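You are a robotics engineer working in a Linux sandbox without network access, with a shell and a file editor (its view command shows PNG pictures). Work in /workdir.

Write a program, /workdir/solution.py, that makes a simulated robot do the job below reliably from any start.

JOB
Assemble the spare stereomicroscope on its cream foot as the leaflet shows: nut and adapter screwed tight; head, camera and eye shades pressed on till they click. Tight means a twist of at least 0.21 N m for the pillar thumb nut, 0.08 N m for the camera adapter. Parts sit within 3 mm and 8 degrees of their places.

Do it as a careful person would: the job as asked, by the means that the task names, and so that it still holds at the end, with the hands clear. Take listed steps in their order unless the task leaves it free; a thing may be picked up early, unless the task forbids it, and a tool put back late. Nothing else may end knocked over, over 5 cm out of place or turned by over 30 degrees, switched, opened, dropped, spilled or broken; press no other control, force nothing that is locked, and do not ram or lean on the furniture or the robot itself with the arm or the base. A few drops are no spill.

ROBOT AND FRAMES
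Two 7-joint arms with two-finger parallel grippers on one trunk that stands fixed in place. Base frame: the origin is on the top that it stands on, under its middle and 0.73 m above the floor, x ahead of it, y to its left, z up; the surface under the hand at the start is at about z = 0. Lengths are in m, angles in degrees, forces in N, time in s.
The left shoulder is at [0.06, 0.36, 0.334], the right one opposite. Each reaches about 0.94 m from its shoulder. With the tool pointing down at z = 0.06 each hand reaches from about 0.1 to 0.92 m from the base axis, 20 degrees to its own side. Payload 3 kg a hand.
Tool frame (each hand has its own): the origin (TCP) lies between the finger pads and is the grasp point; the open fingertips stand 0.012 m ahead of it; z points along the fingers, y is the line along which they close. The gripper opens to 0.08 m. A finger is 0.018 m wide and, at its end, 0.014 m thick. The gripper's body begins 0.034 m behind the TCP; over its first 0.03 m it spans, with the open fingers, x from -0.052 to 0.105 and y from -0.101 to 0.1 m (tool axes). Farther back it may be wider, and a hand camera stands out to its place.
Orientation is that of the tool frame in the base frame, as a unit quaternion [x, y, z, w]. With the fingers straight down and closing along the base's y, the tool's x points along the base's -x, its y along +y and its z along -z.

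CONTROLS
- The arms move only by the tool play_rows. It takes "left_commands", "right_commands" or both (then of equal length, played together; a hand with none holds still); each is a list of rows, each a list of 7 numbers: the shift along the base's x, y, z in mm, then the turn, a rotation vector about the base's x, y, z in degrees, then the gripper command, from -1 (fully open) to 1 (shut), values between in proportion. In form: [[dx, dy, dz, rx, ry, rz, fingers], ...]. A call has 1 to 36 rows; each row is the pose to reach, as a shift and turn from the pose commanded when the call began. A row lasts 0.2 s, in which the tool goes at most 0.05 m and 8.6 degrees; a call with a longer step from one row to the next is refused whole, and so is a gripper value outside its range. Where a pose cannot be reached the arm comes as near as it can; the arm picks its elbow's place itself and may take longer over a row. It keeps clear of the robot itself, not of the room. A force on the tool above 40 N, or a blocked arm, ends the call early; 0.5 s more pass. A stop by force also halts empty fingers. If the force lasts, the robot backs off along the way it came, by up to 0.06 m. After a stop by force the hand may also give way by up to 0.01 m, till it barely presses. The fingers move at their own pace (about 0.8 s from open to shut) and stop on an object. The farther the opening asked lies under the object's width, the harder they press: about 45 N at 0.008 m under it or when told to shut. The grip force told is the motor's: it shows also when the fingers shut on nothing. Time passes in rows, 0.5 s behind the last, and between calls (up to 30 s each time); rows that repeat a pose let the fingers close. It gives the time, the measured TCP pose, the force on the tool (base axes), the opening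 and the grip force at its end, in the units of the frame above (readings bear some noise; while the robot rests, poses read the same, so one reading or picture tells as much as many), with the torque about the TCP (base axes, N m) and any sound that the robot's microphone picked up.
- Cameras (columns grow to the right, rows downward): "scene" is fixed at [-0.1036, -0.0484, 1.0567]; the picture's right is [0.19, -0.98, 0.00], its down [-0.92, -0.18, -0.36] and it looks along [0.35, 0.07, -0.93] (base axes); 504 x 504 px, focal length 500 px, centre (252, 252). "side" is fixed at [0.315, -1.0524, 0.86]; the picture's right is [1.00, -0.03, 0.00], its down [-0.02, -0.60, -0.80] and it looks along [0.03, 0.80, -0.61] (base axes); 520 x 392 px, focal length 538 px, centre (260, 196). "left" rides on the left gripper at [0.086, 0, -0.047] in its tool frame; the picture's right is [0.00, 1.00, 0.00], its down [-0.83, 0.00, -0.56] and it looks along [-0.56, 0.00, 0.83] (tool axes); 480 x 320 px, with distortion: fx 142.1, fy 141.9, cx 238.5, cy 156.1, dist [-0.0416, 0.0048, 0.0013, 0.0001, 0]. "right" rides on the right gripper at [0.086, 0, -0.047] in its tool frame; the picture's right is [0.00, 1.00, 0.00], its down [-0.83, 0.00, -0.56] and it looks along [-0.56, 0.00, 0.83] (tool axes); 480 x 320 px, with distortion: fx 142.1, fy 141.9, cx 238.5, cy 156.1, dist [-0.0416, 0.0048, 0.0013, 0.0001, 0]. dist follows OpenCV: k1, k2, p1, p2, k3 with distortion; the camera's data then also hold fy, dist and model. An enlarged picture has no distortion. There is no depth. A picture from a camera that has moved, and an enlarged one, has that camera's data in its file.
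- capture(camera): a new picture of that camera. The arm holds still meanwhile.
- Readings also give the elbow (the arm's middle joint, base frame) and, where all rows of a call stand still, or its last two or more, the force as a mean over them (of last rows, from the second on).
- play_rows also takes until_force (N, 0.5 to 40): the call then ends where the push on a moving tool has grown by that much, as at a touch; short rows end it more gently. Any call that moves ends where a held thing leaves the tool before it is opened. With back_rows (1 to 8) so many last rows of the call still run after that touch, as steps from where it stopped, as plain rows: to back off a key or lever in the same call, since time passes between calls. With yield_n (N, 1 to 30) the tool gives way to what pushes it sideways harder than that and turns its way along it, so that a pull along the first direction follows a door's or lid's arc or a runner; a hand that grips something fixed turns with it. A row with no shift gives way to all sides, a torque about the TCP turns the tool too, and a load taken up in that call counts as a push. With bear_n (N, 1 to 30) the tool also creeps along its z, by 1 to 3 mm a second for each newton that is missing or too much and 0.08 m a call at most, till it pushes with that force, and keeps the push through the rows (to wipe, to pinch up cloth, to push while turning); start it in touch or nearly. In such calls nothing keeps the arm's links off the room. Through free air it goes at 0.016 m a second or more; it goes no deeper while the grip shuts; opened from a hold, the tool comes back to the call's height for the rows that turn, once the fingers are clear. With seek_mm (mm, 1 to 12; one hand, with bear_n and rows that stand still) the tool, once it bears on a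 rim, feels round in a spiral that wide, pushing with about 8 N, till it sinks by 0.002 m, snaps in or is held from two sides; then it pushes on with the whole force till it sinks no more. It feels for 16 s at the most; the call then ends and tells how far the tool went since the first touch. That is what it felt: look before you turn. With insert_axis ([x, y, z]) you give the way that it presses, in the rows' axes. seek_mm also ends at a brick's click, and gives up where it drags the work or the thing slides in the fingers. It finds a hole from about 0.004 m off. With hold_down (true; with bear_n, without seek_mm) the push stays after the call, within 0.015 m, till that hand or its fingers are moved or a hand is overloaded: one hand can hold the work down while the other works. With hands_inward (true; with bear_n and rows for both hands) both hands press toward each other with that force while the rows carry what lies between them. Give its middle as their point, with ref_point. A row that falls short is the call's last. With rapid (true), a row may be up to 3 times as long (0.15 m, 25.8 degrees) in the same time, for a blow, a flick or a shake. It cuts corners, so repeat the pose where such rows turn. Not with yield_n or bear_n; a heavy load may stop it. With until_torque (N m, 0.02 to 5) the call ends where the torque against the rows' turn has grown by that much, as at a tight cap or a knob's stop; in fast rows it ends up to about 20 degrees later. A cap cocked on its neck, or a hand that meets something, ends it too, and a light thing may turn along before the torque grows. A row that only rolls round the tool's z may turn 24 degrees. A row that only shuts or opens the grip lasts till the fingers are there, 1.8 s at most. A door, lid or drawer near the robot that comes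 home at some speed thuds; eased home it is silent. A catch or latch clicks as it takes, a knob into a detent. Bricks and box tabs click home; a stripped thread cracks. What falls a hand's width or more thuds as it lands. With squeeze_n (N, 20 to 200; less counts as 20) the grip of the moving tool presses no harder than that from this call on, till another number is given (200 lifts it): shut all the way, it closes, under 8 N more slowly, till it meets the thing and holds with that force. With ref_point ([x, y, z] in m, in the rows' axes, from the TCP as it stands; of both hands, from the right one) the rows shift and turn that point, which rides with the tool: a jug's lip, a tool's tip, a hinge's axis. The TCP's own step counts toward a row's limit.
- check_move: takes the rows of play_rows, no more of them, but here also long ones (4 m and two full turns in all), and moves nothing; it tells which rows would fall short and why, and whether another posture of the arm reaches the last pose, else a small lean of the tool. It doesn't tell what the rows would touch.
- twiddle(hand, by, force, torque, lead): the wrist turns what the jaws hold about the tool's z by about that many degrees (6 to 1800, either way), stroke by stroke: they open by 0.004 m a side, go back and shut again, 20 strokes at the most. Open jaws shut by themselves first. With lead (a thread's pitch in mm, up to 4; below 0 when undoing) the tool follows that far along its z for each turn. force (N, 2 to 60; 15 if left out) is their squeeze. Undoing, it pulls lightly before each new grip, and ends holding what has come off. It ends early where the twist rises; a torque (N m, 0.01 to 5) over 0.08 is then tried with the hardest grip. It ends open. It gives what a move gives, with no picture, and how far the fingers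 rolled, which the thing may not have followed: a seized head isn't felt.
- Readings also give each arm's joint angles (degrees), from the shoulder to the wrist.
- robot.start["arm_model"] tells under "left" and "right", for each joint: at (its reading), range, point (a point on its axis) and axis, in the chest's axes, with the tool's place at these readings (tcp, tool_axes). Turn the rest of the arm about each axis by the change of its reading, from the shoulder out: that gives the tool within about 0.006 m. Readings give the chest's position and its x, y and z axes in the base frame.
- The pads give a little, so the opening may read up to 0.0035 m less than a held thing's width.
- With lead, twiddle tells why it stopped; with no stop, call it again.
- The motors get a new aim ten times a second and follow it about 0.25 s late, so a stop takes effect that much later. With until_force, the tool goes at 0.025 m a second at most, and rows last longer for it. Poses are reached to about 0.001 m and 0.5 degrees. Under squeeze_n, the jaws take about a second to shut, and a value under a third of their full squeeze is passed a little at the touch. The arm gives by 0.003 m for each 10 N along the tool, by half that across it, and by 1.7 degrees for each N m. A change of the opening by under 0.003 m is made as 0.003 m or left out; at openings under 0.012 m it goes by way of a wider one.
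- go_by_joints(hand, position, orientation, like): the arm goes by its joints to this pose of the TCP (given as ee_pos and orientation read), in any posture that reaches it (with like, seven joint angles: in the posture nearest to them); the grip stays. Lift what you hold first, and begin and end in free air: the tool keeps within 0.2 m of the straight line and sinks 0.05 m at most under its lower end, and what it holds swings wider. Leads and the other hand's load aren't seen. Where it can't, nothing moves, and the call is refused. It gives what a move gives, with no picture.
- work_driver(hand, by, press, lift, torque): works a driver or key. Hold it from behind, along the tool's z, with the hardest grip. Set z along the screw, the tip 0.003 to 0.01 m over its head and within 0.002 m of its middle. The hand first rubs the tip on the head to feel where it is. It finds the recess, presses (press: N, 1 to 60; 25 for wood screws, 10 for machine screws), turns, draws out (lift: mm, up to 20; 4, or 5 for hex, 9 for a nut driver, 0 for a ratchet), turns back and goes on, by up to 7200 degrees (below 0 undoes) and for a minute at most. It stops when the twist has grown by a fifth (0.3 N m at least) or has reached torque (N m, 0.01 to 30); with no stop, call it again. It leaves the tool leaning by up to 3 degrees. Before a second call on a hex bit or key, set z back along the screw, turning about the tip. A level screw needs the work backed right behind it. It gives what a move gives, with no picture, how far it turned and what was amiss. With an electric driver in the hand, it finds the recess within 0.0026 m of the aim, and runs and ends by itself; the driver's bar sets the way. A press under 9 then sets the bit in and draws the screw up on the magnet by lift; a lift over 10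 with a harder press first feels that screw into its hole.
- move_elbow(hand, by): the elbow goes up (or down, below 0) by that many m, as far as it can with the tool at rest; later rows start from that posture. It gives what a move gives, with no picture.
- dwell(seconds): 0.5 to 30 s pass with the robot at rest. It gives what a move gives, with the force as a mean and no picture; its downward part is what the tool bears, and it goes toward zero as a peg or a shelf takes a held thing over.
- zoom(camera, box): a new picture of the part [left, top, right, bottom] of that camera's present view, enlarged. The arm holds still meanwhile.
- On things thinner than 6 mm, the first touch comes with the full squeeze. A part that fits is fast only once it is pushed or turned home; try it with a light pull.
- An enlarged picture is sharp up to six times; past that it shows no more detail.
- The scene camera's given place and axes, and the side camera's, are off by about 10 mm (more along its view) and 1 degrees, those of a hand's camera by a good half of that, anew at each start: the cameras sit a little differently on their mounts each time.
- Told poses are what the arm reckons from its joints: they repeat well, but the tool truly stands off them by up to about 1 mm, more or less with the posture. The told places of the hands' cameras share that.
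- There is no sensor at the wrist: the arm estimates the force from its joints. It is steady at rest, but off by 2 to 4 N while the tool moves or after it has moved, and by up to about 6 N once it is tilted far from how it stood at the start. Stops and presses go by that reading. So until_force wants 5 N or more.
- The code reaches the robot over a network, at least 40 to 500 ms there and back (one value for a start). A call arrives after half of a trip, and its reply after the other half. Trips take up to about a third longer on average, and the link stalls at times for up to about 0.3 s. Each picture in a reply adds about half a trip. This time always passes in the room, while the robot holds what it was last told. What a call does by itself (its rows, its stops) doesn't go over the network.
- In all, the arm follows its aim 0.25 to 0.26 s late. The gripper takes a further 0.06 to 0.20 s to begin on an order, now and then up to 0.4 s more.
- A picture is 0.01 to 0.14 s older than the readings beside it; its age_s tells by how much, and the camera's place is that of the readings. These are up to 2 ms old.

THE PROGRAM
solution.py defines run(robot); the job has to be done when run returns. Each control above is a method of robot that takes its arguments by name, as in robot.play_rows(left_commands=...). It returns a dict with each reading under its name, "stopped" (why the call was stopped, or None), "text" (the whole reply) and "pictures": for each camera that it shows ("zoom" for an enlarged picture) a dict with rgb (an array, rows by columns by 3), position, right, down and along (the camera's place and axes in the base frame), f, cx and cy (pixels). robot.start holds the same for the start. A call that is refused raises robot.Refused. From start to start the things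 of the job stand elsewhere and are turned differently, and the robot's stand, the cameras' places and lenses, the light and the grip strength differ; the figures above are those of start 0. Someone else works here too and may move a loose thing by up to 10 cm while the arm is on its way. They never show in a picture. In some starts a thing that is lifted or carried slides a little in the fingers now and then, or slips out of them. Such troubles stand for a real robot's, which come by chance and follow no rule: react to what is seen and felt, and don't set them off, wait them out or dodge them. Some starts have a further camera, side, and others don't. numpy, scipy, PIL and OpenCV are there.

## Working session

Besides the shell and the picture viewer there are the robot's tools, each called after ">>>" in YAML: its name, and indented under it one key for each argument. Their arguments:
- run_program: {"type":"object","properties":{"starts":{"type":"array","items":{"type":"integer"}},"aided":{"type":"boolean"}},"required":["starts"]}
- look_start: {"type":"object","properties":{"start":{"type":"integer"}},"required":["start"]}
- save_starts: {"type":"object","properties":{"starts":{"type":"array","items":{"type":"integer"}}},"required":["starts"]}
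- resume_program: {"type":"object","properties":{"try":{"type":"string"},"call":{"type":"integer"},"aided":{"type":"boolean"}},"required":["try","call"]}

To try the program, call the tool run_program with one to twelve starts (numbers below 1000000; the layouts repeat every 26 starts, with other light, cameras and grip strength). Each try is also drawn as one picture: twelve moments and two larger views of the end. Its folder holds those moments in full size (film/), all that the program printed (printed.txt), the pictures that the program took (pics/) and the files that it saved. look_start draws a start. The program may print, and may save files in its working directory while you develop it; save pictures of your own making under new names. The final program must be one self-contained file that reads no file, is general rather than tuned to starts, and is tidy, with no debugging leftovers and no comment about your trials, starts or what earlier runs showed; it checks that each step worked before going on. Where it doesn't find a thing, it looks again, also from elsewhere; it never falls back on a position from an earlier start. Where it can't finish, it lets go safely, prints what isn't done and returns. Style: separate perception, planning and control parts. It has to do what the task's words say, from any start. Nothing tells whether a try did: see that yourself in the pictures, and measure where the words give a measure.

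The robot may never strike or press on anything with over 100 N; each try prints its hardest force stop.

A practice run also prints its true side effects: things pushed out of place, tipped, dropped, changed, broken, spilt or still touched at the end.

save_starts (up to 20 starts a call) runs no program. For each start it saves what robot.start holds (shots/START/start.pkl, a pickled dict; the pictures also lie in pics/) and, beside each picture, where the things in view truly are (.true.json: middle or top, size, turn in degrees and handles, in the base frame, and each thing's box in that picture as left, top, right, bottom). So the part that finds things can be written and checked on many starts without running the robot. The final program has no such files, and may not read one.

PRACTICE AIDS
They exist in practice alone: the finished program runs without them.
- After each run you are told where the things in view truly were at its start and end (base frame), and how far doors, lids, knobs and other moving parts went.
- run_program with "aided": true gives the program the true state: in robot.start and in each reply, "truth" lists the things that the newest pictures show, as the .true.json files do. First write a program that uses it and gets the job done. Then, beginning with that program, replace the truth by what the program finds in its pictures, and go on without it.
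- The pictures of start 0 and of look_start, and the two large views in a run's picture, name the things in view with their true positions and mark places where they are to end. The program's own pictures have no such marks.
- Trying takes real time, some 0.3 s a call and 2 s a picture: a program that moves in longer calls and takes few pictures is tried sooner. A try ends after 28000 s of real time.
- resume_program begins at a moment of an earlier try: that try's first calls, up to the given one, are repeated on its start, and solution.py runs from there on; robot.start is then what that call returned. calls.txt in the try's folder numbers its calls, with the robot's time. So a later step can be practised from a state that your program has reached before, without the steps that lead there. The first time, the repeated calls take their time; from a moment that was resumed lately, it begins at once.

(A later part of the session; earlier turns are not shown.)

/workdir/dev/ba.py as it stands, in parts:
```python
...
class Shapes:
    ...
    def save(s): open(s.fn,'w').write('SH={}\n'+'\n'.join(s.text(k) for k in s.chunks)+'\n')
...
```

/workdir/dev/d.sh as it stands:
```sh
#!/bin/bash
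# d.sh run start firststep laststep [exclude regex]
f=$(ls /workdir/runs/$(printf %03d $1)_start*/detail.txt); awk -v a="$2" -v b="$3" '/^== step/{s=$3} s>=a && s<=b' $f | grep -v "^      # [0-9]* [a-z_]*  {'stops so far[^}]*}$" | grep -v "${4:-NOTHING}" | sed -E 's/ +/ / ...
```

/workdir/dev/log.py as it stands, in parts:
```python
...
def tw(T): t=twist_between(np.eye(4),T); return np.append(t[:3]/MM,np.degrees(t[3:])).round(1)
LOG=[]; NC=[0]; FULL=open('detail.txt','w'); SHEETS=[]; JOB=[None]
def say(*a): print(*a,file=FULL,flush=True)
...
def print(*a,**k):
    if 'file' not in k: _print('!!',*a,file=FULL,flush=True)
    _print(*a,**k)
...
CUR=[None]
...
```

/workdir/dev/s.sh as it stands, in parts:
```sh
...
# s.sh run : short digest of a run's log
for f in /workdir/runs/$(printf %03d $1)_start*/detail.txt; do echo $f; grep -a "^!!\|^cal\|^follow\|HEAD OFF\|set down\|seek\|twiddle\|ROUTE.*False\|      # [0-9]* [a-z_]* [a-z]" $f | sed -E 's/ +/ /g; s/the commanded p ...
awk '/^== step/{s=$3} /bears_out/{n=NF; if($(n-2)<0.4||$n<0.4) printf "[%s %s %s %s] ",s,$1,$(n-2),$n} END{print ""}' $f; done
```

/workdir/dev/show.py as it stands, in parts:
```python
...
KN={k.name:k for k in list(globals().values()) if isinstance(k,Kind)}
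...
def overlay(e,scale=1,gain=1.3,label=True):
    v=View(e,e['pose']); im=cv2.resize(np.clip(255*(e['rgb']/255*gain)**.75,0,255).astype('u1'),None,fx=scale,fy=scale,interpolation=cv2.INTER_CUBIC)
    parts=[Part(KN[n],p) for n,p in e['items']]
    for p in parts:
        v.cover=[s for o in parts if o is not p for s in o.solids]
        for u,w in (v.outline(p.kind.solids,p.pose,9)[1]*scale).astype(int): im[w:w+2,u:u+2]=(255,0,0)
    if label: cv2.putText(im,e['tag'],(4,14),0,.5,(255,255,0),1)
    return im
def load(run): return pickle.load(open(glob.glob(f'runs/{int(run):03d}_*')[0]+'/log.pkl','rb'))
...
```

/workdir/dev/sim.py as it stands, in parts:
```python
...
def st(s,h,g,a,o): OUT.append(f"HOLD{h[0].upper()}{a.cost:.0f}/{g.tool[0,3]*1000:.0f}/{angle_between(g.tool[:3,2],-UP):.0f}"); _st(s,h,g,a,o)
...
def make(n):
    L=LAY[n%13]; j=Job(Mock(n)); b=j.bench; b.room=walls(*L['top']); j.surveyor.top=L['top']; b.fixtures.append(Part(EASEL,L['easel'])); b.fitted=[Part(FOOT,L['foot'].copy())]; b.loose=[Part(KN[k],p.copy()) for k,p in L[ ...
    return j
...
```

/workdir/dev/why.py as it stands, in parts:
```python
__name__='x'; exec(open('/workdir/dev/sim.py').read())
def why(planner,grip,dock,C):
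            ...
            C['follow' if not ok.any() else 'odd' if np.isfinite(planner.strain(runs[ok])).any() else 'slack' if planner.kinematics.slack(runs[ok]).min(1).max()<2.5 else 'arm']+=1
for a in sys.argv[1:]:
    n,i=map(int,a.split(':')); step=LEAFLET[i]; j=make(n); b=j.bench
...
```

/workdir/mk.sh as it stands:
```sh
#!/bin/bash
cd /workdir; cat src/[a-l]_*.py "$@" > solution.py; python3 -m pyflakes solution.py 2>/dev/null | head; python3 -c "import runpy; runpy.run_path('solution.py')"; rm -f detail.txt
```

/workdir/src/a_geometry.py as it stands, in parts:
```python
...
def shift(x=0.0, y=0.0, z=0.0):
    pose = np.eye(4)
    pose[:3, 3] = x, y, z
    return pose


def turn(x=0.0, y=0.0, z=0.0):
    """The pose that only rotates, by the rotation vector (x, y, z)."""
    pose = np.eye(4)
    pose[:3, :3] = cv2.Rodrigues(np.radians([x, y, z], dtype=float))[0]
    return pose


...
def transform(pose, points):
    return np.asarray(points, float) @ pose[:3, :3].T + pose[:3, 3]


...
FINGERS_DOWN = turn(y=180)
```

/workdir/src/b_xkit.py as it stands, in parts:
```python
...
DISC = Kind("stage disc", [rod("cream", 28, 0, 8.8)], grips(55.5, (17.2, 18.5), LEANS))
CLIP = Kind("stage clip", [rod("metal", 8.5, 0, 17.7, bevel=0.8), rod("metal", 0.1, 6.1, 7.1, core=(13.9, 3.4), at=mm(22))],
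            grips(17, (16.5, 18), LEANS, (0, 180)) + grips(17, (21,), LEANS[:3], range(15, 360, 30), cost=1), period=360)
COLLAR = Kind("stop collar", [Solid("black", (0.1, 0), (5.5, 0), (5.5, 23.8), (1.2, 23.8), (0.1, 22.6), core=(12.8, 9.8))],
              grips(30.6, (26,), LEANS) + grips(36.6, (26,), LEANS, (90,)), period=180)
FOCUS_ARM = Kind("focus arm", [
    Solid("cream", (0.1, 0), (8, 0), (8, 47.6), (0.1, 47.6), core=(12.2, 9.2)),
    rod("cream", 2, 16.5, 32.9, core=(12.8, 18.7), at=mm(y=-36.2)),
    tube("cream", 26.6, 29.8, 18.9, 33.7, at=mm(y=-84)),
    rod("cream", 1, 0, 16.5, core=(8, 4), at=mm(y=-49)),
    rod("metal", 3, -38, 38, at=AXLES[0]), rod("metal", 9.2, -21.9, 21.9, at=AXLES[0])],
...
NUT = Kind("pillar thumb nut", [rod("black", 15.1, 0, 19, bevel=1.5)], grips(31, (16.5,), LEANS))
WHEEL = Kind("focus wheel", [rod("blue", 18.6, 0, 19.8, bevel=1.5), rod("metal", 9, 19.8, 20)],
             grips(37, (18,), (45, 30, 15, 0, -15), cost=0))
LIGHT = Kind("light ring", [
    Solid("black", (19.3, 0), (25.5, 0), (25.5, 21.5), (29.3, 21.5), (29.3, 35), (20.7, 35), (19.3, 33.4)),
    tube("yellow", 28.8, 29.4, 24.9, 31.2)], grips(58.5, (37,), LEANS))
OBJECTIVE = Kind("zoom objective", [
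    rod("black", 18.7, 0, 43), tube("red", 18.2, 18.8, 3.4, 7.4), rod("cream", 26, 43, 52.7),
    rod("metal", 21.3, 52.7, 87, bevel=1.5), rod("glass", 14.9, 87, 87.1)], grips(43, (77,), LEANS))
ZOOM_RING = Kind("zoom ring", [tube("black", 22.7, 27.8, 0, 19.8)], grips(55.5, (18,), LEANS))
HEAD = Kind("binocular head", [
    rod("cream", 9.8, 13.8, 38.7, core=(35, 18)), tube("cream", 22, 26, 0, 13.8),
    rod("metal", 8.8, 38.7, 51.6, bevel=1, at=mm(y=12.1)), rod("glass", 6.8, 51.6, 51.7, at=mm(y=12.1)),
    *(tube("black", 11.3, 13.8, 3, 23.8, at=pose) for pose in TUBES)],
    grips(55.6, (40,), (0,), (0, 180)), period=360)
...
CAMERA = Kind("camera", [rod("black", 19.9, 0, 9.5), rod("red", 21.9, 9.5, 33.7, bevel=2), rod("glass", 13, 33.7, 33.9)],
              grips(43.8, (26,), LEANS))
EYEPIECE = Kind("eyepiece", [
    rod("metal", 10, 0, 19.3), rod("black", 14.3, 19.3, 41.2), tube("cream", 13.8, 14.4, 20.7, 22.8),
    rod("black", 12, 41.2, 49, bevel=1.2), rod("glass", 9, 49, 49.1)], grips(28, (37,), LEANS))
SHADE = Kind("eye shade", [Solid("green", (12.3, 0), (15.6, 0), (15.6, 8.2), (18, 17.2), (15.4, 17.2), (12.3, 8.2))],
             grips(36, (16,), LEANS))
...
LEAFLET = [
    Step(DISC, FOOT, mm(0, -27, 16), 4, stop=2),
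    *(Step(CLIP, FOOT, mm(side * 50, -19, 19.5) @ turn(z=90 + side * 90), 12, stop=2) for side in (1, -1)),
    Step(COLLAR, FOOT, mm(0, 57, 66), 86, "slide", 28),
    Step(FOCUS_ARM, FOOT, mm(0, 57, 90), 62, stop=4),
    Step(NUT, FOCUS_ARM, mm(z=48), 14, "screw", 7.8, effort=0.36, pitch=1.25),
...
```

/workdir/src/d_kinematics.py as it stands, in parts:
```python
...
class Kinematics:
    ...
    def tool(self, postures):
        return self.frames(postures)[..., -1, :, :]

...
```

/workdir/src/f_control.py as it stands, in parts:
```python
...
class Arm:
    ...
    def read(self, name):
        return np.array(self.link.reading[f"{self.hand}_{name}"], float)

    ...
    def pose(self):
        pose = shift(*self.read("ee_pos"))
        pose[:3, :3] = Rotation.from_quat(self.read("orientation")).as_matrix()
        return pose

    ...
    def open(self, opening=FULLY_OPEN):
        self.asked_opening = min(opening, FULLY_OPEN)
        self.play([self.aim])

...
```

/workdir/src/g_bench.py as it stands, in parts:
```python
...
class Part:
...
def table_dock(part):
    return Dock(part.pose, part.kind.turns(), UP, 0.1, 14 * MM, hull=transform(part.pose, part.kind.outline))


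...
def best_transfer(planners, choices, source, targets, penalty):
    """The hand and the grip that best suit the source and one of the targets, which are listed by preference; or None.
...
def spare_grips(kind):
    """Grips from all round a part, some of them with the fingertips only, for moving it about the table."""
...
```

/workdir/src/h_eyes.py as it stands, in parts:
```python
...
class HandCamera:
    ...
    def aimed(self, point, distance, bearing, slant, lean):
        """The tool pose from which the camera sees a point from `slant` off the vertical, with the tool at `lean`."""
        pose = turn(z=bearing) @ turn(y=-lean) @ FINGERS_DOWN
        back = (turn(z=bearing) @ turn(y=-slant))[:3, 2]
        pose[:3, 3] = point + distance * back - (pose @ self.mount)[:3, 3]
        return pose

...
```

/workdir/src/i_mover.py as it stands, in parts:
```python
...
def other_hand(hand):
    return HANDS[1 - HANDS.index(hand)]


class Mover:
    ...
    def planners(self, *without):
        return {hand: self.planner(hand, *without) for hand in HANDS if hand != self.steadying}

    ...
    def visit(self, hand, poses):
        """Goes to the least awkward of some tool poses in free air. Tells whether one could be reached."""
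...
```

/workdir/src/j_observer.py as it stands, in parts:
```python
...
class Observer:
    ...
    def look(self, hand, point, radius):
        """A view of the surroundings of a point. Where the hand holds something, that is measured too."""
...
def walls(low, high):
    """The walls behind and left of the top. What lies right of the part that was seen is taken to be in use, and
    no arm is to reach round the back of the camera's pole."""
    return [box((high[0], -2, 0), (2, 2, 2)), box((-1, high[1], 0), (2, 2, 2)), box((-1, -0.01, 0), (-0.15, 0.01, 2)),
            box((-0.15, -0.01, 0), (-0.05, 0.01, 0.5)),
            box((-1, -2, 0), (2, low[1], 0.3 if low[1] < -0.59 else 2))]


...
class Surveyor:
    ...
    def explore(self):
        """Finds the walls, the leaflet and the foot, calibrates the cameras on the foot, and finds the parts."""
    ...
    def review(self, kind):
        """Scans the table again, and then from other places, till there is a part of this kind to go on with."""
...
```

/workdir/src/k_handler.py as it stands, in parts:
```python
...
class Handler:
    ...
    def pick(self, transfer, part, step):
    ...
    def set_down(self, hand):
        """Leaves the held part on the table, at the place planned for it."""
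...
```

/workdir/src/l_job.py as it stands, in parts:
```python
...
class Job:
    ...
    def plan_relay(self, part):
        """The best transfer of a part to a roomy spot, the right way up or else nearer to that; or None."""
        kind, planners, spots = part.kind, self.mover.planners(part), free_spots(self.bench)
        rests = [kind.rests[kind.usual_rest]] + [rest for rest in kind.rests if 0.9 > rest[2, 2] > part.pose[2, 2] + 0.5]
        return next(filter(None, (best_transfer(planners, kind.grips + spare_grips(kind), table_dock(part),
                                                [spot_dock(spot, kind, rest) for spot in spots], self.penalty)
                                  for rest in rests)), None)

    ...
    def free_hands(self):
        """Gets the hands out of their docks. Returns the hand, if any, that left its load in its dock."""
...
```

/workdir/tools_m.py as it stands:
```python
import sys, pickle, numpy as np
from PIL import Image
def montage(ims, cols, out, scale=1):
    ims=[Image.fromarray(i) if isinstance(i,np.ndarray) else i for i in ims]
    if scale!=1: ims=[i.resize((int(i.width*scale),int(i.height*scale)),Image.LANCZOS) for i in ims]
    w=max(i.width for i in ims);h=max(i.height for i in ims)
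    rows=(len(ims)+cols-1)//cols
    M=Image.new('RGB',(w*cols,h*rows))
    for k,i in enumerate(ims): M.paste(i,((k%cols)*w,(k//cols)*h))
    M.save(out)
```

```bash
cd /workdir; W=200; f=runs/036_start1/detail.txt; awk '/^== step 4/{p=1} p' $f | grep -v "find_load\|find_fitted\|confirms\|find_assembly\|find_on_seat\|find_loose" | sed -E 's/ +/ /g; s/the commanded pose is now the measured one//' | cut -c1-210 | head -90
```

```text
== step 4 focus arm call 276 t 439.6 foot [377.7 -18.1 -89.4] head 0.0
 pick right [387. 224. 24.] up 1.00 grip [ 0. -36. 33. 0. -0. 90.] cost 1.6 0.4 1.2 [61. 36. -2. 98. 1. 47. 59.] [ 53. -5. -8. 138. -1. 46. 45.]
 v46 bears_out focus arm [-0. 0. 0.2 -0. 0. 0. ] 0.61 col 0.61
 v47 bears_out focus arm [-0.1 0.1 0.1 -0. 0. 0. ] 0.57 col 0.50
 feel 288 8 free [-0.4 -0.1 0.3 0. -0.2 -0.1] [ 1. -1.2 0.5]
 closed 289 29.8 32.6
 # 290 play_rows stopped in row 7 (right hand): the held thing left the tool;  {}
!! focus arm: the right arm was held up: stopped in row 7 (right hand): the held thing left the tool; 
follow False [377.7 -18.1 0.5 0.2 0.2 -89.4]
loose 14 [('camera adapter', 449, -269)] missing [] top [-0.05 -0.61 0.73 0.59] easel [array([512.8, -6.6, -6.7])]
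 pick left [368. 214. 24.] up 1.00 grip [ 0. 0. 48. 0. 0. 0.] cost 1.4 0.2 0.2 [ 20. -6. 3. 158. 1. 28. -77.] [ 24. 3. 22. 127. -1. 51. -43.]
 v52 bears_out focus arm [ 0.1 0.1 0.1 0. -0.1 0. ] 0.63 col 0.82
 v53 bears_out focus arm [ 0.2 0.2 0.1 -0.1 -0. 0. ] 0.63 col 0.74
 feel 350 8 free [ 0.3 -0.3 0.6 0.1 -0.2 -0.1] [ 0.5 -0.9 -0.1]
 closed 351 34.2 31.7
 # 352 play_rows stopped in row 4 (left hand): the held thing left the tool;  {}
!! focus arm: the left arm was held up: stopped in row 4 (left hand): the held thing left the tool; 
follow False [377.7 -18.1 0.5 0.2 0.2 -89.4]
loose 14 [('camera adapter', 449, -269)] missing [] top [-0.05 -0.61 0.73 0.59] easel [array([512.8, -6.6, -6.7])]
 pick right [368. 215. 24.] up 1.00 grip [ 0. -36. 33. -0. -0. -90.] cost 4.3 0.3 1.0 [ 59. 33. 2. 103. -1. 45. -109.] [ 53. -5. -8. 138. -1. 46. -135.]
 v58 bears_out focus arm [ 0. 0. 0. -0. -0.1 0. ] 0.66 col 0.68
 v59 bears_out focus arm [-0.1 0. -0. -0. -0. -0. ] 0.63 col 0.43
 feel 409 8 free [ 0.4 -0.2 -0.6 0. 0.2 -0. ] [-0.7 -0.3 0.3]
 closed 410 29.8 32.1
 feel 419 7 HALT [-1. -0.2 0.5 0. 0. 0.2] [-0.8 1.5 -1.7]
 feel 420 7 HALT [-1.1 -0.2 0.5 0.1 0. 0.1] [-0.5 0.6 -1.5]
 v62 bears_out focus arm [ 0. -0. 0. -0. -0. -0.] 0.68 col 0.94
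 ON SEAT focus arm [ 0.2 0.3 0.5 0.6 0. -0.6]
== step 5 pillar thumb nut call 423 t 632.9 foot [378.2 -18.1 -89.6] head 0.0
 pick right [305. 406. 10.] up 1.00 grip [ 0. 0. 16.5 0. -15. 0. ] cost 1.7 0.5 0.4 [ 60. 57. 16. 67. -7. 44. -33.] [ 78. 0. -32. 136. -22. 42. 91.]
 v63 bears_out pillar thumb nut [-0. 0.1 -0.2 -0. 0. 0. ] 0.5 col 0.94
 v64 bears_out pillar thumb nut [-0. 0.2 -0.2 -0.2 0.1 0. ] 0.6 col 0.96
 feel 431 8 free [ 0.1 0.1 -0.3 -0. -0.3 -0. ] [-0.5 -0.5 1. ]
 closed 432 30.4 32.1
 # 434 play_rows stopped in row 5 (right hand): the held thing left the tool;  {'heard': 'thud'}
!! pillar thumb nut: the right arm was held up: stopped in row 5 (right hand): the held thing left the tool; 
follow False [378.2 -18.1 0.1 -0.2 -0. -89.6]
loose 13 [('camera adapter', 449, -269), ('pillar thumb nut', 350, 306)] missing [] top [-0.05 -0.61 0.73 0.59] easel [array([512.8, -6.6, -6.7])]
 pick left [350. 306. 10.] up -1.00 grip [ 12.7 -0. -0.5 0. 150. 0. ] cost 9.8 0.7 0.9 [ 11. -4. -12. 159. 26. 50. -157.] [ 17. 9. -0. 151. -78. 62. -23.]
 v69 bears_out pillar thumb nut [-0. -0. -0. -0. 0. 0.] 0.45 col 0.77
 v70 bears_out pillar thumb nut [-0.1 -0.1 -0. 0. 0. 0. ] 0.39 col 0.82
 feel 494 8 free [-0.1 0.2 0.3 0.5 -0.1 -0.3] [-0.4 0.8 -0.1]
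 closed 495 30.2 32.0
 set down left [469.5 400. 15. 0. -90. 0. ]
 feel 501 6 HALT [-408.9 118.4 68.1 69.1 -48.6 -85. ] [-0.3 -0.6 -1.4]
 feel 502 6 HALT [-408.7 118.5 67.8 69.3 -48.3 -84.9] [-0.7 -0.5 -0.8]
 pick left [426. 145. 25.] up 1.00 grip [ 0. 0. 37. 0. 15. 0.] cost 1.5 0.0 0.7 [ 26. 5. 2. 144. 15. 43. 31.] [ 20. -12. -0. 164. 2. 43. 3.]
 ROUTE left True [ 18. 5. 10. 144. 14. 43. 32.] [ 26. 5. 2. 144. 15. 43. 31.]
 v72 bears_out eyepiece [-0. 0. 0. 0. 0. -0.] 0.56 col 0.71
 v73 bears_out eyepiece [-0.1 -0. 0.2 -0. -0. 0. ] 0.57 col 0.70
 feel 511 8 free [ 0. -0.4 -0.6 -0.3 -0.2 -0.1] [-0.5 -0.8 1.9]
 closed 512 27.8 31.9
 set down left [340. 260. 0. 0. 0. 0.]
 feel 518 6 HALT [-244.7 -161.6 -136.8 0.3 -0.1 89.6] [ 0.2 -1.6 1.1]
 feel 519 6 HALT [-244.7 -161.7 -136.8 0.2 -0. 89.6] [-0.5 -0.7 1.6]
 pick left [508. 267. 10.] up 1.00 grip [ 0. 0. 18. 0. 0. 0.] cost 0.0 0.0 0.0 [ 15. 8. -3. 146. 1. 26. 11.] [ 30. 3. -1. 154. 0. 23. 29.]
 v75 bears_out focus wheel [ 0. 0. -0.1 0. 0. 0. ] 0.7 col 0.62
 v76 bears_out focus wheel [ 0.3 -0. -0.2 0. 0.1 0. ] 0.68 col 0.54
 feel 527 8 free [ 0.3 -0.4 0.3 -0.1 0.2 0. ] [-0.4 -1.4 1.1]
 closed 528 36.8 32.1
 set down left [420. 160. 0. 0. 0. 0.]
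 ROUTE left True [ 22. 3. 7. 154. -0. 23. 29.] [ 30. 3. -1. 154. 0. 23. 29.]
 feel 534 6 HALT [-177.8 -14.5 -138. 0.3 -0. 89.5] [-1.8 0.3 0.4]
 feel 535 6 HALT [-177.6 -14.3 -138.1 -0.1 0.3 89.5] [-1.8 0. 0.1]
 pick left [420. 160. 10.] up 1.00 grip [ 0. 0. 18. 0. 0. 0.] cost 0.1 0.0 0.1 [ 30. 3. -1. 154. 0. 23. 29.] [ 1. 2. 10. 155. -1. 23. 57.]
 ROUTE left True [ 21. 3. 8. 154. -0. 23. 29.] [ 30. 3. -1. 154. 0. 23. 29.]
 v78 bears_out focus wheel [ 0.1 0. -0.1 0. 0. -0. ] 0.66 col 0.75
 v79 bears_out focus wheel [-0.1 -0. 0.1 -0. -0. -0. ] 0.64 col 0.86
 feel 544 8 free [-0.4 0.4 0.7 0.1 -0.3 0.2] [-1.3 -1.2 1. ]
 closed 545 36.8 31.9
 set down left [460. 280. 0. 0. 0. 0.]
 ROUTE left True [ 12. 2. -0. 155. -1. 23. 57.] [ 1. 2. 10. 155. -1. 23. 57.]
 feel 551 6 HALT [-191.3 229.1 -137.4 0.3 -0.1 89.6] [-0.5 -0.6 -0.5]
 feel 552 6 HALT [-191.2 229.2 -137.6 0.3 -0.1 89.6] [-0.2 -0.8 -0.8]
 pick left [460. 280. 10.] up 1.00 grip [ 0. 0. 18. 0. 0. 0.] cost 0.1 0.1 0.0 [ 1. 2. 10. 155. -1. 23. 57.] [ 30. 3. -1. 154. 0. 23. 29.]
 ROUTE left True [ 12. 2. -1. 155. 0. 23. 56.] [ 1. 2. 10. 155. -1. 23. 57.]
 v81 bears_out focus wheel [ 0.1 0.1 -0.2 -0. 0. -0. ] 0.65 col 0.67
 v82 bears_out focus wheel [ 0. 0.1 -0.1 -0. 0. 0. ] 0.68 col 0.65
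 feel 561 8 free [ 0. -0.4 0.4 -0. 0. -0.3] [-0.7 -0.4 0.2]
 closed 562 36.6 31.9
 set down left [420. 160. 0. 0. 0. 0.]
 ROUTE left True [ 20. 3. 8. 154. -1. 23. 30.] [ 30. 3. -1. 154. 0. 23. 29.]
 feel 568 6 HALT [-177. -14.4 -138. 0.1 0.1 89.6] [-1.2 -1.3 -0.3]
 feel 569 6 HALT [-177.6 -13.9 -138.1 0.1 0.1 89.6] [-1.5 -1.8 0.3]
!! pillar thumb nut: no hand can bring the pillar thumb nut to its seat
 pick left [420. 160. 10.] up 1.00 grip [ 0. 0. 18. 0. 15. 0.] cost 3.8 0.0 0.0 [ 26. 7. 1. 145. 10. 42. 19.] [ 13. 7. -3. 145. 4. 43. 7.]
 v84 bears_out focus wheel [ 0. 0. -0. 0. -0. -0.] 0.65 col 0.72
 v85 bears_out focus wheel [ 0.1 -0.1 -0.1 -0. -0. -0. ] 0.65 col 0.80
 feel 578 8 free [-0.5 0.3 -0.8 0.3 -0.1 0. ] [-0.1 0.2 0.1]
 closed 579 36.6 32.1
```

```bash
cd /workdir && f=runs/036_start3/detail.txt; awk '/^== step 11/{p=1} p' $f | grep -v "find_load\|find_fitted\|confirms\|find_assembly\|find_on_seat\|find_loose" | sed -E 's/ +/ /g; s/the commanded pose is now the measured one//' | cut -c1-210 | head -40; dev/d.sh 36 6 7 "find_load\|confirms" | awk '/step 6/{n++} n==2' | head -60
```

```text
== step 11 binocular head call 509 t 1090.8 foot [338.8 72.1 -95.6] head 0.0
 pick left [ 249. -114. 35.] up 1.00 grip [ 0. 0. 40. 0. 0. 0.] cost 1.2 1.1 0.1 [ 40. 13. 28. 136. -11. 33. -191.] [ 49. -26. -0. 153. -0. 53. -47.]
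 v92 bears_out binocular head [-0. 0. -0.1 -0. 0.1 0. ] 0.75 col 0.95
 v93 bears_out binocular head [ 0.1 0.1 -0. -0. 0.1 -0.1] 0.71 col 0.93
 feel 521 8 free [-0.4 -0.4 -0.4 -0.1 -0. 0.1] [ 0.5 0.2 -0.5]
 closed 522 55.6 30.0
 # 523 play_rows stopped in row 7 (left hand): the held thing left the tool;  {}
!! binocular head: the left arm was held up: stopped in row 7 (left hand): the held thing left the tool; 
follow False [338.8 72.1 0. 0. 0. -95.6]
loose 7 [('camera adapter', 453, -139), ('binocular head', 130, -135)] missing [] top [-0.05 -0.61 0.73 0.64] easel [array([504.9, 17. , 0.2])]
 pick right [ 269. -241. 25.] up 1.00 grip [ 0. 0. 37. 0. 30. 0.] cost 3.4 1.8 0.1 [ 31. -13. 3. 165. -6. 58. -7.] [56. 50. 0. 70. 25. 78. 47.]
 v98 bears_out eyepiece [ 0. 0. -0. 0. -0. -0.] 0.61 col 0.79
 v99 bears_out eyepiece [ 0. -0.1 0.1 -0. -0.1 -0. ] 0.61 col 0.75
 feel 578 8 free [-0.2 -0.1 -0.3 -0. 0. -0.1] [-0.9 0.4 0.8]
 closed 579 28.0 29.7
 set down right [380. 260. 0. 0. 0. 0.]
 feel 585 6 HALT [-191.4 49.5 -168.2 -0.1 -0.1 95.6] [-0.7 0. 0.4]
 feel 586 6 HALT [-190.5 49. -168.1 -0.2 -0.2 95.8] [-0.7 -0.4 -0.2]
 pick right [ 88. -48. 17.] up 1.00 grip [17.5 0. 28.4 0. 40. 0. ] cost 17.4 6.0 0.7 [ 64. 14. 0. 139. 24. 64. 17.] [ 41. 10. 2. 139. 8. 70. 7.]
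 v101 bears_out camera [-0. -0. 0.1 -0. 0.1 0. ] 0.92 col 0.80
 v102 bears_out camera [-0. 0. 0. 0.1 -0. -0. ] 0.93 col 0.86
 feel 595 8 free [-0.3 0.6 -0.3 -0.1 -0.3 -0.1] [-0.2 0.7 0.8]
 closed 596 41.3 30.5
 set down right [ 280. -120. 0. 0. 0. 0.]
 feel 602 6 HALT [ 164.2 -108.7 -168.4 -0.1 0.1 95.6] [0.1 0.6 1. ]
 feel 603 6 HALT [ 164.2 -108.7 -168.5 -0.1 0.1 95.6] [-0.3 0.4 0.8]
 pick right [ 280. -120. 17.] up 1.00 grip [ 0. 0. 26. 0. 15. 0.] cost 1.8 0.1 1.0 [ 47. -6. -1. 160. 6. 41. 11.] [ 39. 45. 38. 96. -14. 53. 79.]
 v104 bears_out camera [ 0. 0. -0.1 -0. -0. -0. ] 0.74 col 0.77
 v105 bears_out camera [ 0.1 0. -0.1 0. -0. 0. ] 0.86 col 0.76
 feel 612 8 free [ 0.4 -0.2 0.3 0.3 0.3 0.1] [-0.3 0.1 -1.1]
 closed 613 43.4 29.9
 set down right [240. 280. 0. 0. 0. 0.]
 feel 622 6 HALT [-198.1 -91.5 -168.7 0. 0.2 95.8] [-1. -0.1 0.2]
 feel 623 6 HALT [-197.6 -91.3 -168.7 -0.3 -0.2 95.1] [-0.5 -0.9 0.1]
!! binocular head: no hand can bring the binocular head to its seat
!! binocular head: no hand can bring the binocular head to its seat
!! binocular head: no hand can bring the binocular head to its seat
!! binocular head: no hand can bring the binocular head to its seat
!! binocular head: no hand can bring the binocular head to its seat
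!! binocular head: no hand can bring the binocular head to its seat
== step 6 focus wheel call 279 t 673.8 foot [338.5 72.6 -95.6] head 0.0
 pick left [437. 342. 10.] up 1.00 grip [ 0. 0. 18. 0. 15. 0.] cost 1.6 0.0 0.8 [ 16. 3. -13. 150. 2. 42. 1.] [ 78. 66. -25. 66. -14. 123. 101.]
 v53 find_loose focus wheel [ 0. -0.2 -0.1 0. 0. 0. ] 0.65 
 v53 bears_out focus wheel [ 0.1 0. -0.2 0. 0. 0. ] 0.65 col 0.69
 v54 find_loose focus wheel [ 0.5 0.2 -0.1 -0. 0.1 0. ] 0.55 
 v54 bears_out focus wheel [ 0.1 0. -0.1 -0.1 0.1 0. ] 0.71 col 0.63
 feel 286 8 free [-0.2 0.6 -0.2 -0. -0. 0.1] [ 0.2 -2. 2.1]
 closed 287 37.1 29.9
 v55 find_assembly assembly [-1.2 0.9 -0.2 -0. 0. -0.3] 0.49 
 v55 find_fitted focus arm [ 0.2 0.2 -0. 0. 0. -0. ] 0.47 
 v56 find_fitted focus arm [ 0.2 0.1 0.2 0. -0. 0.1] 0.42 
 feel 297 7 HALT [-0.3 -0.2 12.9 -0.3 0.1 -0.1] [-1.6 -3. 2. ]
 feel 298 7 HALT [-0.5 -0.4 12.4 0. -0.2 -0. ] [-0.9 -2.4 0.8]
 # 299 play_rows stopped in row 2 (left hand): it sank and bears again, or is held from two sides; the commanded pose is now the measured one {'the le
 seek 299 [-0.4 -0.4 -0.9 0.1 0. 0.3] [-1.9 -5.1 1.4]
 feel 300 7 HALT [-0.5 -0.5 -0.9 0.2 0. 0.2] [-1. -4.2 1.4]
 feel 301 7 HALT [-0.6 -0.5 -0.9 -0.1 0.1 -0.2] [-0.6 -3.5 1.4]
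 v57 find_fitted focus arm [-1.5 0. -0.5 0. -0. 0.8] 0.39 
 v57 find_on_seat focus wheel [-0.1 0.4 -0.6 0.5 -0.6 -0. ] 0.66 
 v57 bears_out focus wheel [ 0.1 0.1 0. -0. 0. -0.2] 0.68 col 0.79
 ON SEAT focus wheel [ 1.4 -1.1 3.4 0.5 -0.6 -0. ]
!! focus wheel: the focus wheel sits 3 mm high and 0 degrees off
 pick right [392. 33. 114.] up 0.01 grip [ 0. 0. 18. 0. -15. 0.] cost 2.3 0.7 0.8 [ 30. 19. -7. 150. 108. 75. 43.] [ 33. 19. -10. 150. 109. 76. 43.]
 v58 find_fitted focus arm [ 0.3 -0.5 0.2 0.1 0. 0.3] 0.63 
 v58 find_on_seat focus wheel [ 0.6 -0.3 -0.6 0.1 0.2 -0. ] 0.65 
 v58 bears_out focus wheel [-0.1 0.2 -0.2 -0. 0. 0.1] 0.66 col 0.61
 ON SEAT focus wheel [ 0.3 0. -0.6 0.1 0.2 -0. ]
 v59 find_fitted focus arm [ 0. 0.3 -0.3 0.1 -0. -0.1] 0.51 
 v59 find_on_seat focus wheel [ 1.4 -0.8 -0.9 0.1 0.1 -0. ] 0.63 
 v59 bears_out focus wheel [-0.3 0.2 -0.4 -0.1 0. 0.1] 0.68 col 0.73
 ON SEAT focus wheel [ 0.7 -0.1 -0.9 0.1 0.1 -0. ]
 feel 317 8 free [-0.1 -0.6 -0.1 -0.1 -0.2 0.1] [-1.8 -0.1 -3.2]
 closed 318 36.7 30.2
 v60 find_assembly assembly [ 0.4 -1. -0. -0. 0. 0. ] 0.56 
 v60 find_fitted focus arm [ 0.4 0.5 0.1 0. 0. -0.2] 0.54 
 v61 find_fitted focus arm [-0.2 0.2 0. 0. 0. 0.5] 0.6 
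 feel 327 7 HALT [ 0.9 0.1 -0.7 -0.2 -0. 0.3] [-3.1 -0.8 -1.8]
 feel 328 7 HALT [ 0.8 -0. -0.7 0. -0. -0.2] [-2.5 -0.4 -1.9]
 v62 find_fitted focus arm [-0.2 -0.1 0.3 0. 0. 0.1] 0.67 
 v62 find_on_seat focus wheel [ 0.5 -0.3 -0.3 0.1 0.3 -0. ] 0.67 
 v62 bears_out focus wheel [-0.1 0.2 -0.2 -0. 0. 0.1] 0.68 col 0.62
 ON SEAT focus wheel [-0. 0.2 -0.3 0.1 0.3 -0. ]
== step 7 focus wheel call 331 t 768.7 foot [338.5 73.3 -95.9] head 0.0
 pick right [167. 299. 10.] up 1.00 grip [ -7.5 0. 23. 0. -30. 0. ] cost 9.0 3.0 0.5 [ 26. 53. 55. 107. -20. 34. -69.] [ 87. 39. -23. 102. -25. 33. 91
 v63 find_loose focus wheel [ 0.8 0. -0.1 -0. -0. -0. ] 0.73 
 v63 bears_out focus wheel [-0.1 0.1 -0.1 -0. -0. -0. ] 0.73 col 0.89
 v64 find_loose focus wheel [-0.3 0.2 -0.4 -0. -0. 0. ] 0.59 
 v64 bears_out focus wheel [-0.2 0.1 -0. 0. 0. 0. ] 0.48 col 0.75
 feel 341 8 free [-0.7 -0. 0.2 0.1 0.4 -0.1] [ 0.1 -0.4 -0.3]
 closed 342 36.4 30.0
 set down right [380. 260. 0. 0. 0. 0.]
 feel 350 6 HALT [-116.4 -34.6 167.1 73.6 66.6 73.8] [ 0. -1.3 0.4]
 feel 351 6 HALT [-116.4 -34.4 167. 73.5 66.5 73.8] [ 0.2 -1.1 0.1]
 pick left [380. 260. 10.] up 1.00 grip [ 0. 0. 18. 0. 15. 0.] cost 1.3 0.0 0.5 [ 22. -3. -7. 158. 6. 39. 11.] [ -8. 27. 6. 139. 67. 86. -105.]
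 v66 find_loose focus wheel [ 0.2 -1. -0.1 0. 0. -0. ] 0.7 
 v66 bears_out focus wheel [ 0. 0. -0.1 0. 0. -0. ] 0.7 col 0.68
 v67 find_loose focus wheel [ 0. 0. -0. 0. 0. -0.] 0.3 
 v67 bears_out focus wheel [-0. 0.2 -0. -0. -0. 0. ] 0.03 col 0.02
!! focus wheel: the focus wheel is not where it was
follow False [338.5 73.3 0. 0. 0. -95.9]
```

```bash
cd /workdir && grep -h closed runs/036_start2/detail.txt | head -2; cat > dev/st.py <<'EOF'
# load a run's final state into the kinematic mock
__name__='x'; exec(open('/workdir/dev/sim.py').read())
_w=open('/workdir/dev/why.py').read(); exec(_w[_w.index('def why'):_w.index('for a in sys')])
def state(run,n):
    S=pickle.load(open(f'runs/{run:03d}_start{n}/state.pkl','rb')); j=make(n); b=j.bench
    b.fitted=[Part(KN[k],p) for k,p in S['fitted']]; b.loose=[Part(KN[k],p) for k,p in S['loose']]; b.fixtures=[Part(KN[k],p) for k,p in S['fixtures']]; b.room=walls(*S['top']); return j
def explain(j,part,grips_,dock):
    for h,pl in j.mover.planners(part).items():
        C=Counter()
        for g in grips_: why(pl,g,dock,C)
        print('  ',h,dict(C))
EOF
cat > dev/t_x.py <<'EOF'
exec(open('/workdir/dev/st.py').read())
j=state(36,3); part=next(p for p in j.bench.loose if p.kind is HEAD); print(tw(part.pose),len(spare_grips(HEAD)))
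print(Counter((round(g.width*1000),tuple(np.round(g.tool[:3,1]).astype(int).tolist())) for g in spare_grips(HEAD)))
print([tw(g.tool@FINGERS_DOWN).tolist() for g in spare_grips(HEAD) if g.tool[2,2]<-.5 and abs(g.tool[1,1])>.9][:40])
explain(j,part,HEAD.grips,table_dock(part)); explain(j,part,spare_grips(HEAD),table_dock(part))
j=state(36,1); part=next(p for p in j.bench.loose if p.kind is NUT); print(tw(part.pose),part.pose[2,2],len(spare_grips(NUT)))
t=time.time(); print(j.plan_relay(part),time.time()-t)
for k in KN.values():
    if k.grips: print(k.name,len(spare_grips(k)),[(round(r[2,2],2),round(r[2,1],2)) for r in k.rests])
EOF
export OMP_NUM_THREADS=1 OPENBLAS_NUM_THREADS=1; python3 dev/t_x.py | sed 's/np.float64//g' | cut -c1-900
```

```text
    closed 111 54.5 33.7
    closed 138 15.6 33.5
[ 164.5 -137.2   27.7  -71.2  -66.2   66.2] 464
Counter({(56, (0, 1, 0)): 204, (56, (0, -1, 0)): 204, (39, (0, 0, 1)): 15, (39, (0, 0, -1)): 15, (17, (-1, 0, 0)): 9, (17, (1, 0, 0)): 9, (17, (0, 1, 0)): 4, (17, (0, -1, 0)): 4})
[[2.2, -0.0, 46.2, 0.0, -20.0, 0.0], [-0.9, -0.0, 39.6, 0.0, -10.0, 0.0], [5.0, -0.0, 40.7, 0.0, -10.0, 0.0], [-1.7, -0.0, 44.6, 0.0, -10.0, 0.0], [4.2, -0.0, 45.6, 0.0, -10.0, 0.0], [1.6, 12.1, 60.4, 0.0, -10.0, 0.0], [0.0, -0.0, 34.7, 0.0, 0.0, 0.0], [6.0, -0.0, 34.7, 0.0, 0.0, 0.0], [0.0, -0.0, 39.7, 0.0, 0.0, 0.0], [0.0, -0.0, 44.7, 0.0, 0.0, 0.0], [0.0, 12.1, 54.7, 0.0, 0.0, 0.0], [0.0, 12.1, 59.7, 0.0, 0.0, 0.0], [0.9, -0.0, 39.6, 0.0, 10.0, 0.0], [-5.0, -0.0, 40.7, 0.0, 10.0, 0.0], [1.7, -0.0, 44.6, 0.0, 10.0, 0.0], [-4.2, -0.0, 45.6, 0.0, 10.0, 0.0], [-1.6, 12.1, 60.4, 0.0, 10.0, 0.0], [-2.2, -0.0, 46.2, 0.0, 20.0, 0.0], [-2.2, -0.0, 46.2, 31.3, -0.0, 177.3], [0.9, -0.0, 39.6, 15.7, -0.0, 179.3], [-5.0, -0.0, 40.7, 15.7, -0.0, 179.3], [1.7, -0.0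, 44.6, 15.7, -0.0, 179.3], [-4.2, -0.0, 45.6, 15.7, -0.0, 179.3], [-1.6, 12.1, 60.4, 15.7, -0.0, 179.3], [0.0, -0.0, 34.7, 0.0, -0.0, 18
   left {}
   right {}
   left {'arm': 6, 'body': 6, 'OK': 30}
   right {'arm': 9, 'slack': 12, 'follow': 2, 'OK': 18, 'odd': 1}
[457.5 390.8  15.  -80.2 -61.5 -80.2] 6.123233995736766e-17 454
None 10.459605693817139
stage disc 418 [((1.0), (0.0)), ((-1.0), (0.0)), ((0.0), (0.0))]
stage clip 1718 [((1.0), (0.0)), ((-0.94), (0.0)), ((0.0), (0.99)), ((0.0), (-0.99)), ((0.0), (0.0))]
stop collar 2590 [((1.0), (0.0)), ((-1.0), (0.0)), ((0.0), (1.0)), ((0.0), (-1.0)), ((0.0), (0.0)), ((0.0), (0.0)), ((0.0), (-0.71)), ((0.0), (0.71)), ((0.0), (-0.71)), ((0.0), (0.71))]
focus arm 479 [((1.0), (0.0)), ((-0.99), (0.14)), ((0.84), (0.14)), ((0.84), (0.14)), ((-0.0), (0.1)), ((-0.0), (0.1)), ((-0.0), (-0.86)), ((-0.0), (-0.86)), ((0.0), (-1.0)), ((0.0), (1.0))]
pillar thumb nut 454 [((1.0), (0.0)), ((-1.0), (0.0)), ((0.0), (0.0))]
focus wheel 476 [((1.0), (0.0)), ((-1.0), (0.0)), ((0.0), (0.0))]
light ring 419 [((1.0), (0.0)), ((-1.0), (0.0)), ((0.17), (0.0))]
zoom objective 324 [((1.0), (0.0)), ((0.17), (0.0)), ((-1.0), (0.0))]
zoom ring 508 [((1.0), (0.0)), ((-1.0), (0.0)), ((0.0), (0.0))]
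binocular head 464 [((1.0), (0.0)), ((-0.91), (-0.41)), ((0.29), (0.96)), ((0.0), (-1.0)), ((-0.87), (0.5)), ((0.0), (0.0)), ((0.0), (0.0))]
camera adapter 547 [((1.0), (0.0)), ((0.0), (0.0)), ((-1.0), (0.0))]
camera 519 [((1.0), (0.0)), ((-1.0), (0.0)), ((0.0), (0.0))]
eyepiece 526 [((1.0), (0.0)), ((-0.01), (0.0)), ((-1.0), (0.0))]
eye shade 349 [((1.0), (0.0)), ((-1.0), (0.0)), ((0.14), (0.0))]
```

```bash
cd /workdir && cat > dev/pic.py <<'EOF'
# pic.py run start id[,id..] [cols] [scale] [raw]
exec(open('/workdir/dev/show.py').read().split("if __name__")[0])
L=pickle.load(open(f'runs/{int(sys.argv[1]):03d}_start{sys.argv[2]}/log.pkl','rb')); ims=[]
for i in sys.argv[3].split(','):
    e=dict(L[int(i)]); e['rgb']=cv2.imdecode(e['jpg'],1)
    if len(sys.argv)>6: e['items']={}
    im=overlay(e,float(sys.argv[5]) if len(sys.argv)>5 else 1); ims.append(im)
montage(ims,int(sys.argv[4]) if len(sys.argv)>4 else 3,'m.png')
EOF
python3 dev/pic.py 36 1 63,64,69,70,71 3 0.9 raw
```

```text
Traceback (most recent call last):
  File "/workdir/dev/pic.py", line 7, in <module>
    im=overlay(e,float(sys.argv[5]) if len(sys.argv)>5 else 1); ims.append(im)
  File "<string>", line 8, in overlay
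  File "<string>", line 30, in __init__
cv2.error: OpenCV(4.12.0) /io/opencv/modules/imgproc/src/morph.dispatch.cpp:1025: error: (-215:Assertion failed) !src.empty() in function 'erode'
```

View /workdir/m.png

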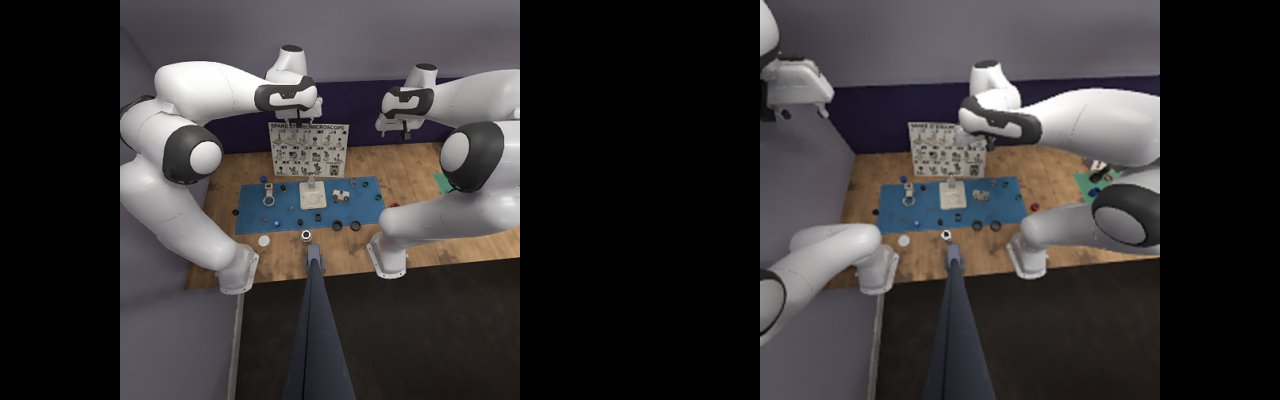

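```bash
cd /workdir && sed -i "s/e\['rgb'\]=cv2.imdecode(e\['jpg'\],1)/e['rgb']=cv2.imdecode(e['jpg'],1); e.pop('known')/" dev/pic.py && python3 dev/pic.py 36 1 63,64,69,70,71,86 3 0.85 raw && cp m.png m2.png && python3 dev/pic.py 36 3 93,101,103 3 0.85 raw && python3 -c "
from PIL import Image
a,b=Image.open('m2.png'),Image.open('m.png'); c=Image.new('RGB',(max(a.width,b.width),a.height+b.height)); c.paste(a,(0,0)); c.paste(b,(0,a.height)); c.save('m.png'); print(c.size)"
```

```text
(1224, 816)
```

View /workdir/m.png

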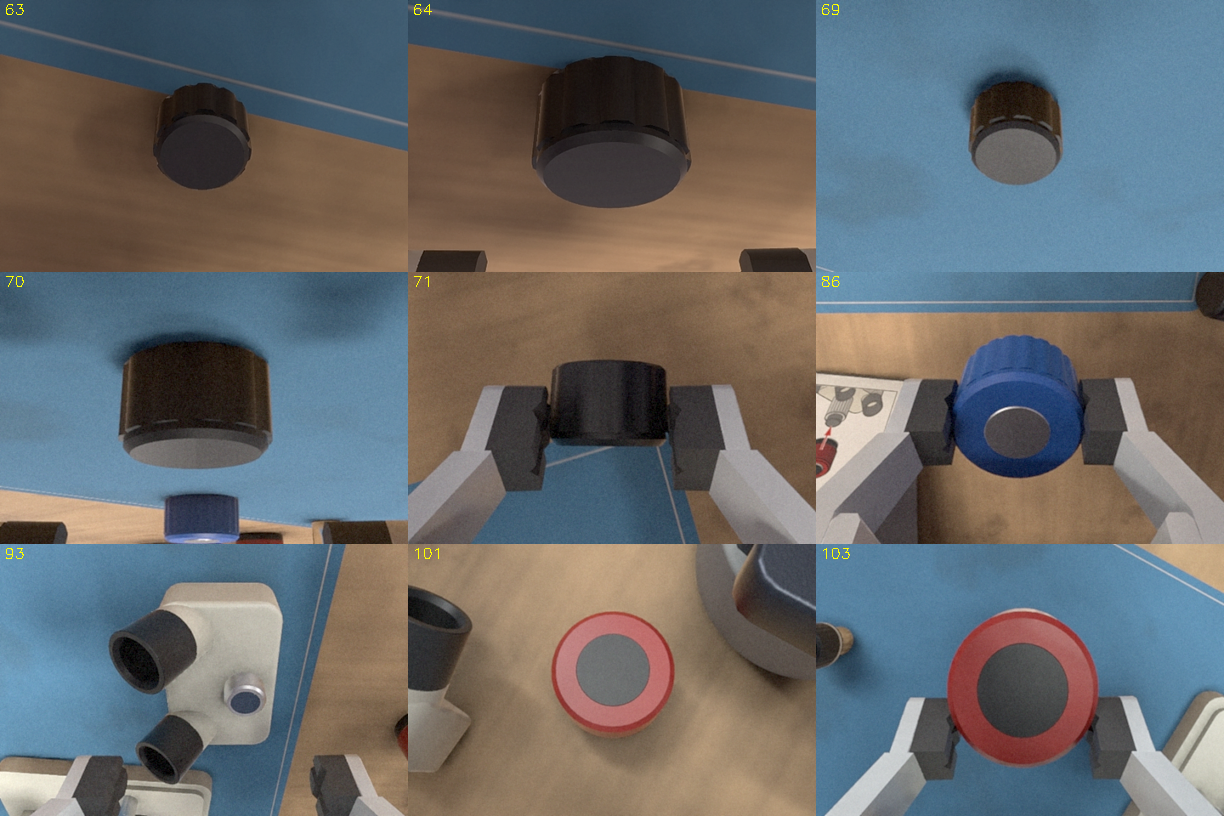

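```bash
cd /workdir && cat > dev/exp_under.py <<'EOF'

def _run(s):
    s.surveyor.explore(); m=s.mover
    for kind in (DISC,CLIP,COLLAR,NUT,WHEEL,ZOOM_RING,LIGHT,SHADE,CAMERA,EYEPIECE,OBJECTIVE,HEAD,FOCUS_ARM):
      for tries in range(2):
        try:
            part=next(p for p in s.bench.loose if p.kind is kind); step=next(x for x in LEAFLET if x.kind is kind); CUR[0]=step
            T=best_transfer(m.planners(part),[g for g in kind.grips if g.tool[2,2]<-.99],table_dock(part),[table_dock(Part(kind,part.pose.copy()))],lambda *a:0)
            s.pick(T,part,step); h=T.hand; o=other_hand(h); sg=1 if h=='left' else -1
            ok=m.visit(h,[shift(.42,sg*.06,.36)@turn(z=b)@turn(x=-sg*90)@FINGERS_DOWN@turn(z=r) for r in (0,180,90,-90) for b in (0,)])
            m.steadying=h; load=m.loads[h]; pose=m.arms[h].pose@load.in_tool; c=transform(pose,(0,0,0.003))
            for slant,side in ((80,0),(55,0)):
                if m.visit(o,[s.observer.cameras[o].aimed(c,d,sg*90+side+a,slant,lean) for d in (.15,.18) for a in (0,-20,20) for lean in (30,15,45)]):
                    v=s.observer.cameras[o].look(transform(pose,kind.centre),kind.radius+.008); LOG[v.id]['items'][kind.name]=pose; say('UNDER',kind.name,v.id)
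            m.steadying=None; s.handler.set_down(h); break
        except Trouble as t:
            print(kind.name,t); m.steadying=None; s.free_hands(); s.surveyor.review(kind)
Job.run=_run
EOF
./mk.sh dev/log.py dev/exp_under.py
```

```text
(no output)
```

>>> run_program:
  starts: [0]

```text
start 0: the program ran to its end; ended at 349 s after 229 calls; force stops 0; side effects: none; picture: runs/037_start0/film.png
truly, at the start (base frame, m): microscope foot middle [0.371, 0.078, 0.076], turned -73.0 degrees; stage disc middle [0.323, 0.276, 0.005], turned 160.0 degrees; stage clip middle [0.454, 0.213, 0.009], turned 159.0 degrees; stage clip middle [0.402, 0.358, 0.009], turned -118.0 degrees; stop collar middle [0.403, 0.27, 0.012], turned -174.0 degrees; focus arm middle [0.448, 0.479, 0.024], turned -96.0 degrees; blue focus wheel middle [0.335, 0.396, 0.01], turned 88.0 degrees; blue focus wheel middle [0.258, 0.377, 0.01], turned 79.0 degrees; yellow-banded light ring middle [0.198, -0.097, 0.018], turned 168.0 degrees; zoom objective middle [0.211, -0.288, 0.044], turned 174.0 degrees; ribbed zoom ring middle [0.323, -0.235, 0.01], turned -22.0 degrees; eyepiece middle [0.196, 0.0, 0.025], turned 167.0 degrees; eyepiece middle [0.431, -0.185, 0.025], turned -43.0 degrees; pillar thumb nut middle [0.227, 0.194, 0.01], turned 163.0 degrees; binocular head middle [0.295, -0.129, 0.035], turned -80.0 degrees; camera adapter middle [0.12, -0.105, 0.015], turned 119.0 degrees
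truly, at the end (base frame, m): microscope foot middle [0.371, 0.078, 0.076], turned -73.0 degrees; stage disc middle [0.32, 0.276, 0.005], turned 160.0 degrees; stage clip middle [0.454, 0.213, 0.009], turned 159.0 degrees; stage clip middle [0.4, 0.359, 0.009], turned -117.0 degrees; stop collar middle [0.488, 0.274, 0.012], turned -173.0 degrees; focus arm middle [0.448, 0.479, 0.024], turned -96.0 degrees; blue focus wheel middle [0.335, 0.396, 0.01], turned 88.0 degrees; blue focus wheel middle [0.258, 0.377, 0.01], turned 79.0 degrees; yellow-banded light ring middle [0.198, -0.097, 0.018], turned 168.0 degrees; zoom objective middle [0.211, -0.288, 0.044], turned 174.0 degrees; ribbed zoom ring middle [0.323, -0.235, 0.01], turned -22.0 degrees; eyepiece middle [0.196, 0.0, 0.025], turned 167.0 degrees; eyepiece middle [0.431, -0.185, 0.025], turned -43.0 degrees; pillar thumb nut middle [0.227, 0.194, 0.01], turned 163.0 degrees; binocular head middle [0.295, -0.129, 0.035], turned -80.0 degrees; camera adapter middle [0.12, -0.105, 0.015], turned 119.0 degrees
stop collar the stop collar is not where it was
Traceback (most recent call last):
  File "solution.py", line 2517, in run
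    try: j.run()
         ~~~~~^^
  File "solution.py", line 2531, in _run
    s.pick(T,part,step); h=T.hand; o=other_hand(h); sg=1 if h=='left' else -1
    ~~~~~~^^^^^^^^^^^^^
  File "solution.py", line 2246, in pick
    self.attempted = transfer.hand, transfer.grip
                     ^^^^^^^^^^^^^
AttributeError: 'NoneType' object has no attribute 'hand'

calls 229 t 347.4 cpu 41
```

```bash
cd /workdir && python3 dev/pic.py 37 0 $(grep UNDER runs/037_start0/detail.txt | awk '{printf "%s,",$NF}' | sed 's/,$//') 4 0.66 raw; cp m.png m2.png; sed -i 's/(DISC,CLIP,COLLAR,NUT,WHEEL/(NUT,COLLAR,WHEEL/; s/\[g for g in kind.grips if g.tool\[2,2\]<-.99\]/kind.grips/; s/^            s.pick(T,part,step); h/            if not T: break\n            s.pick(T,part,step); h/' dev/exp_under.py; ./mk.sh dev/log.py dev/exp_under.py
```

```text
(no output)
```

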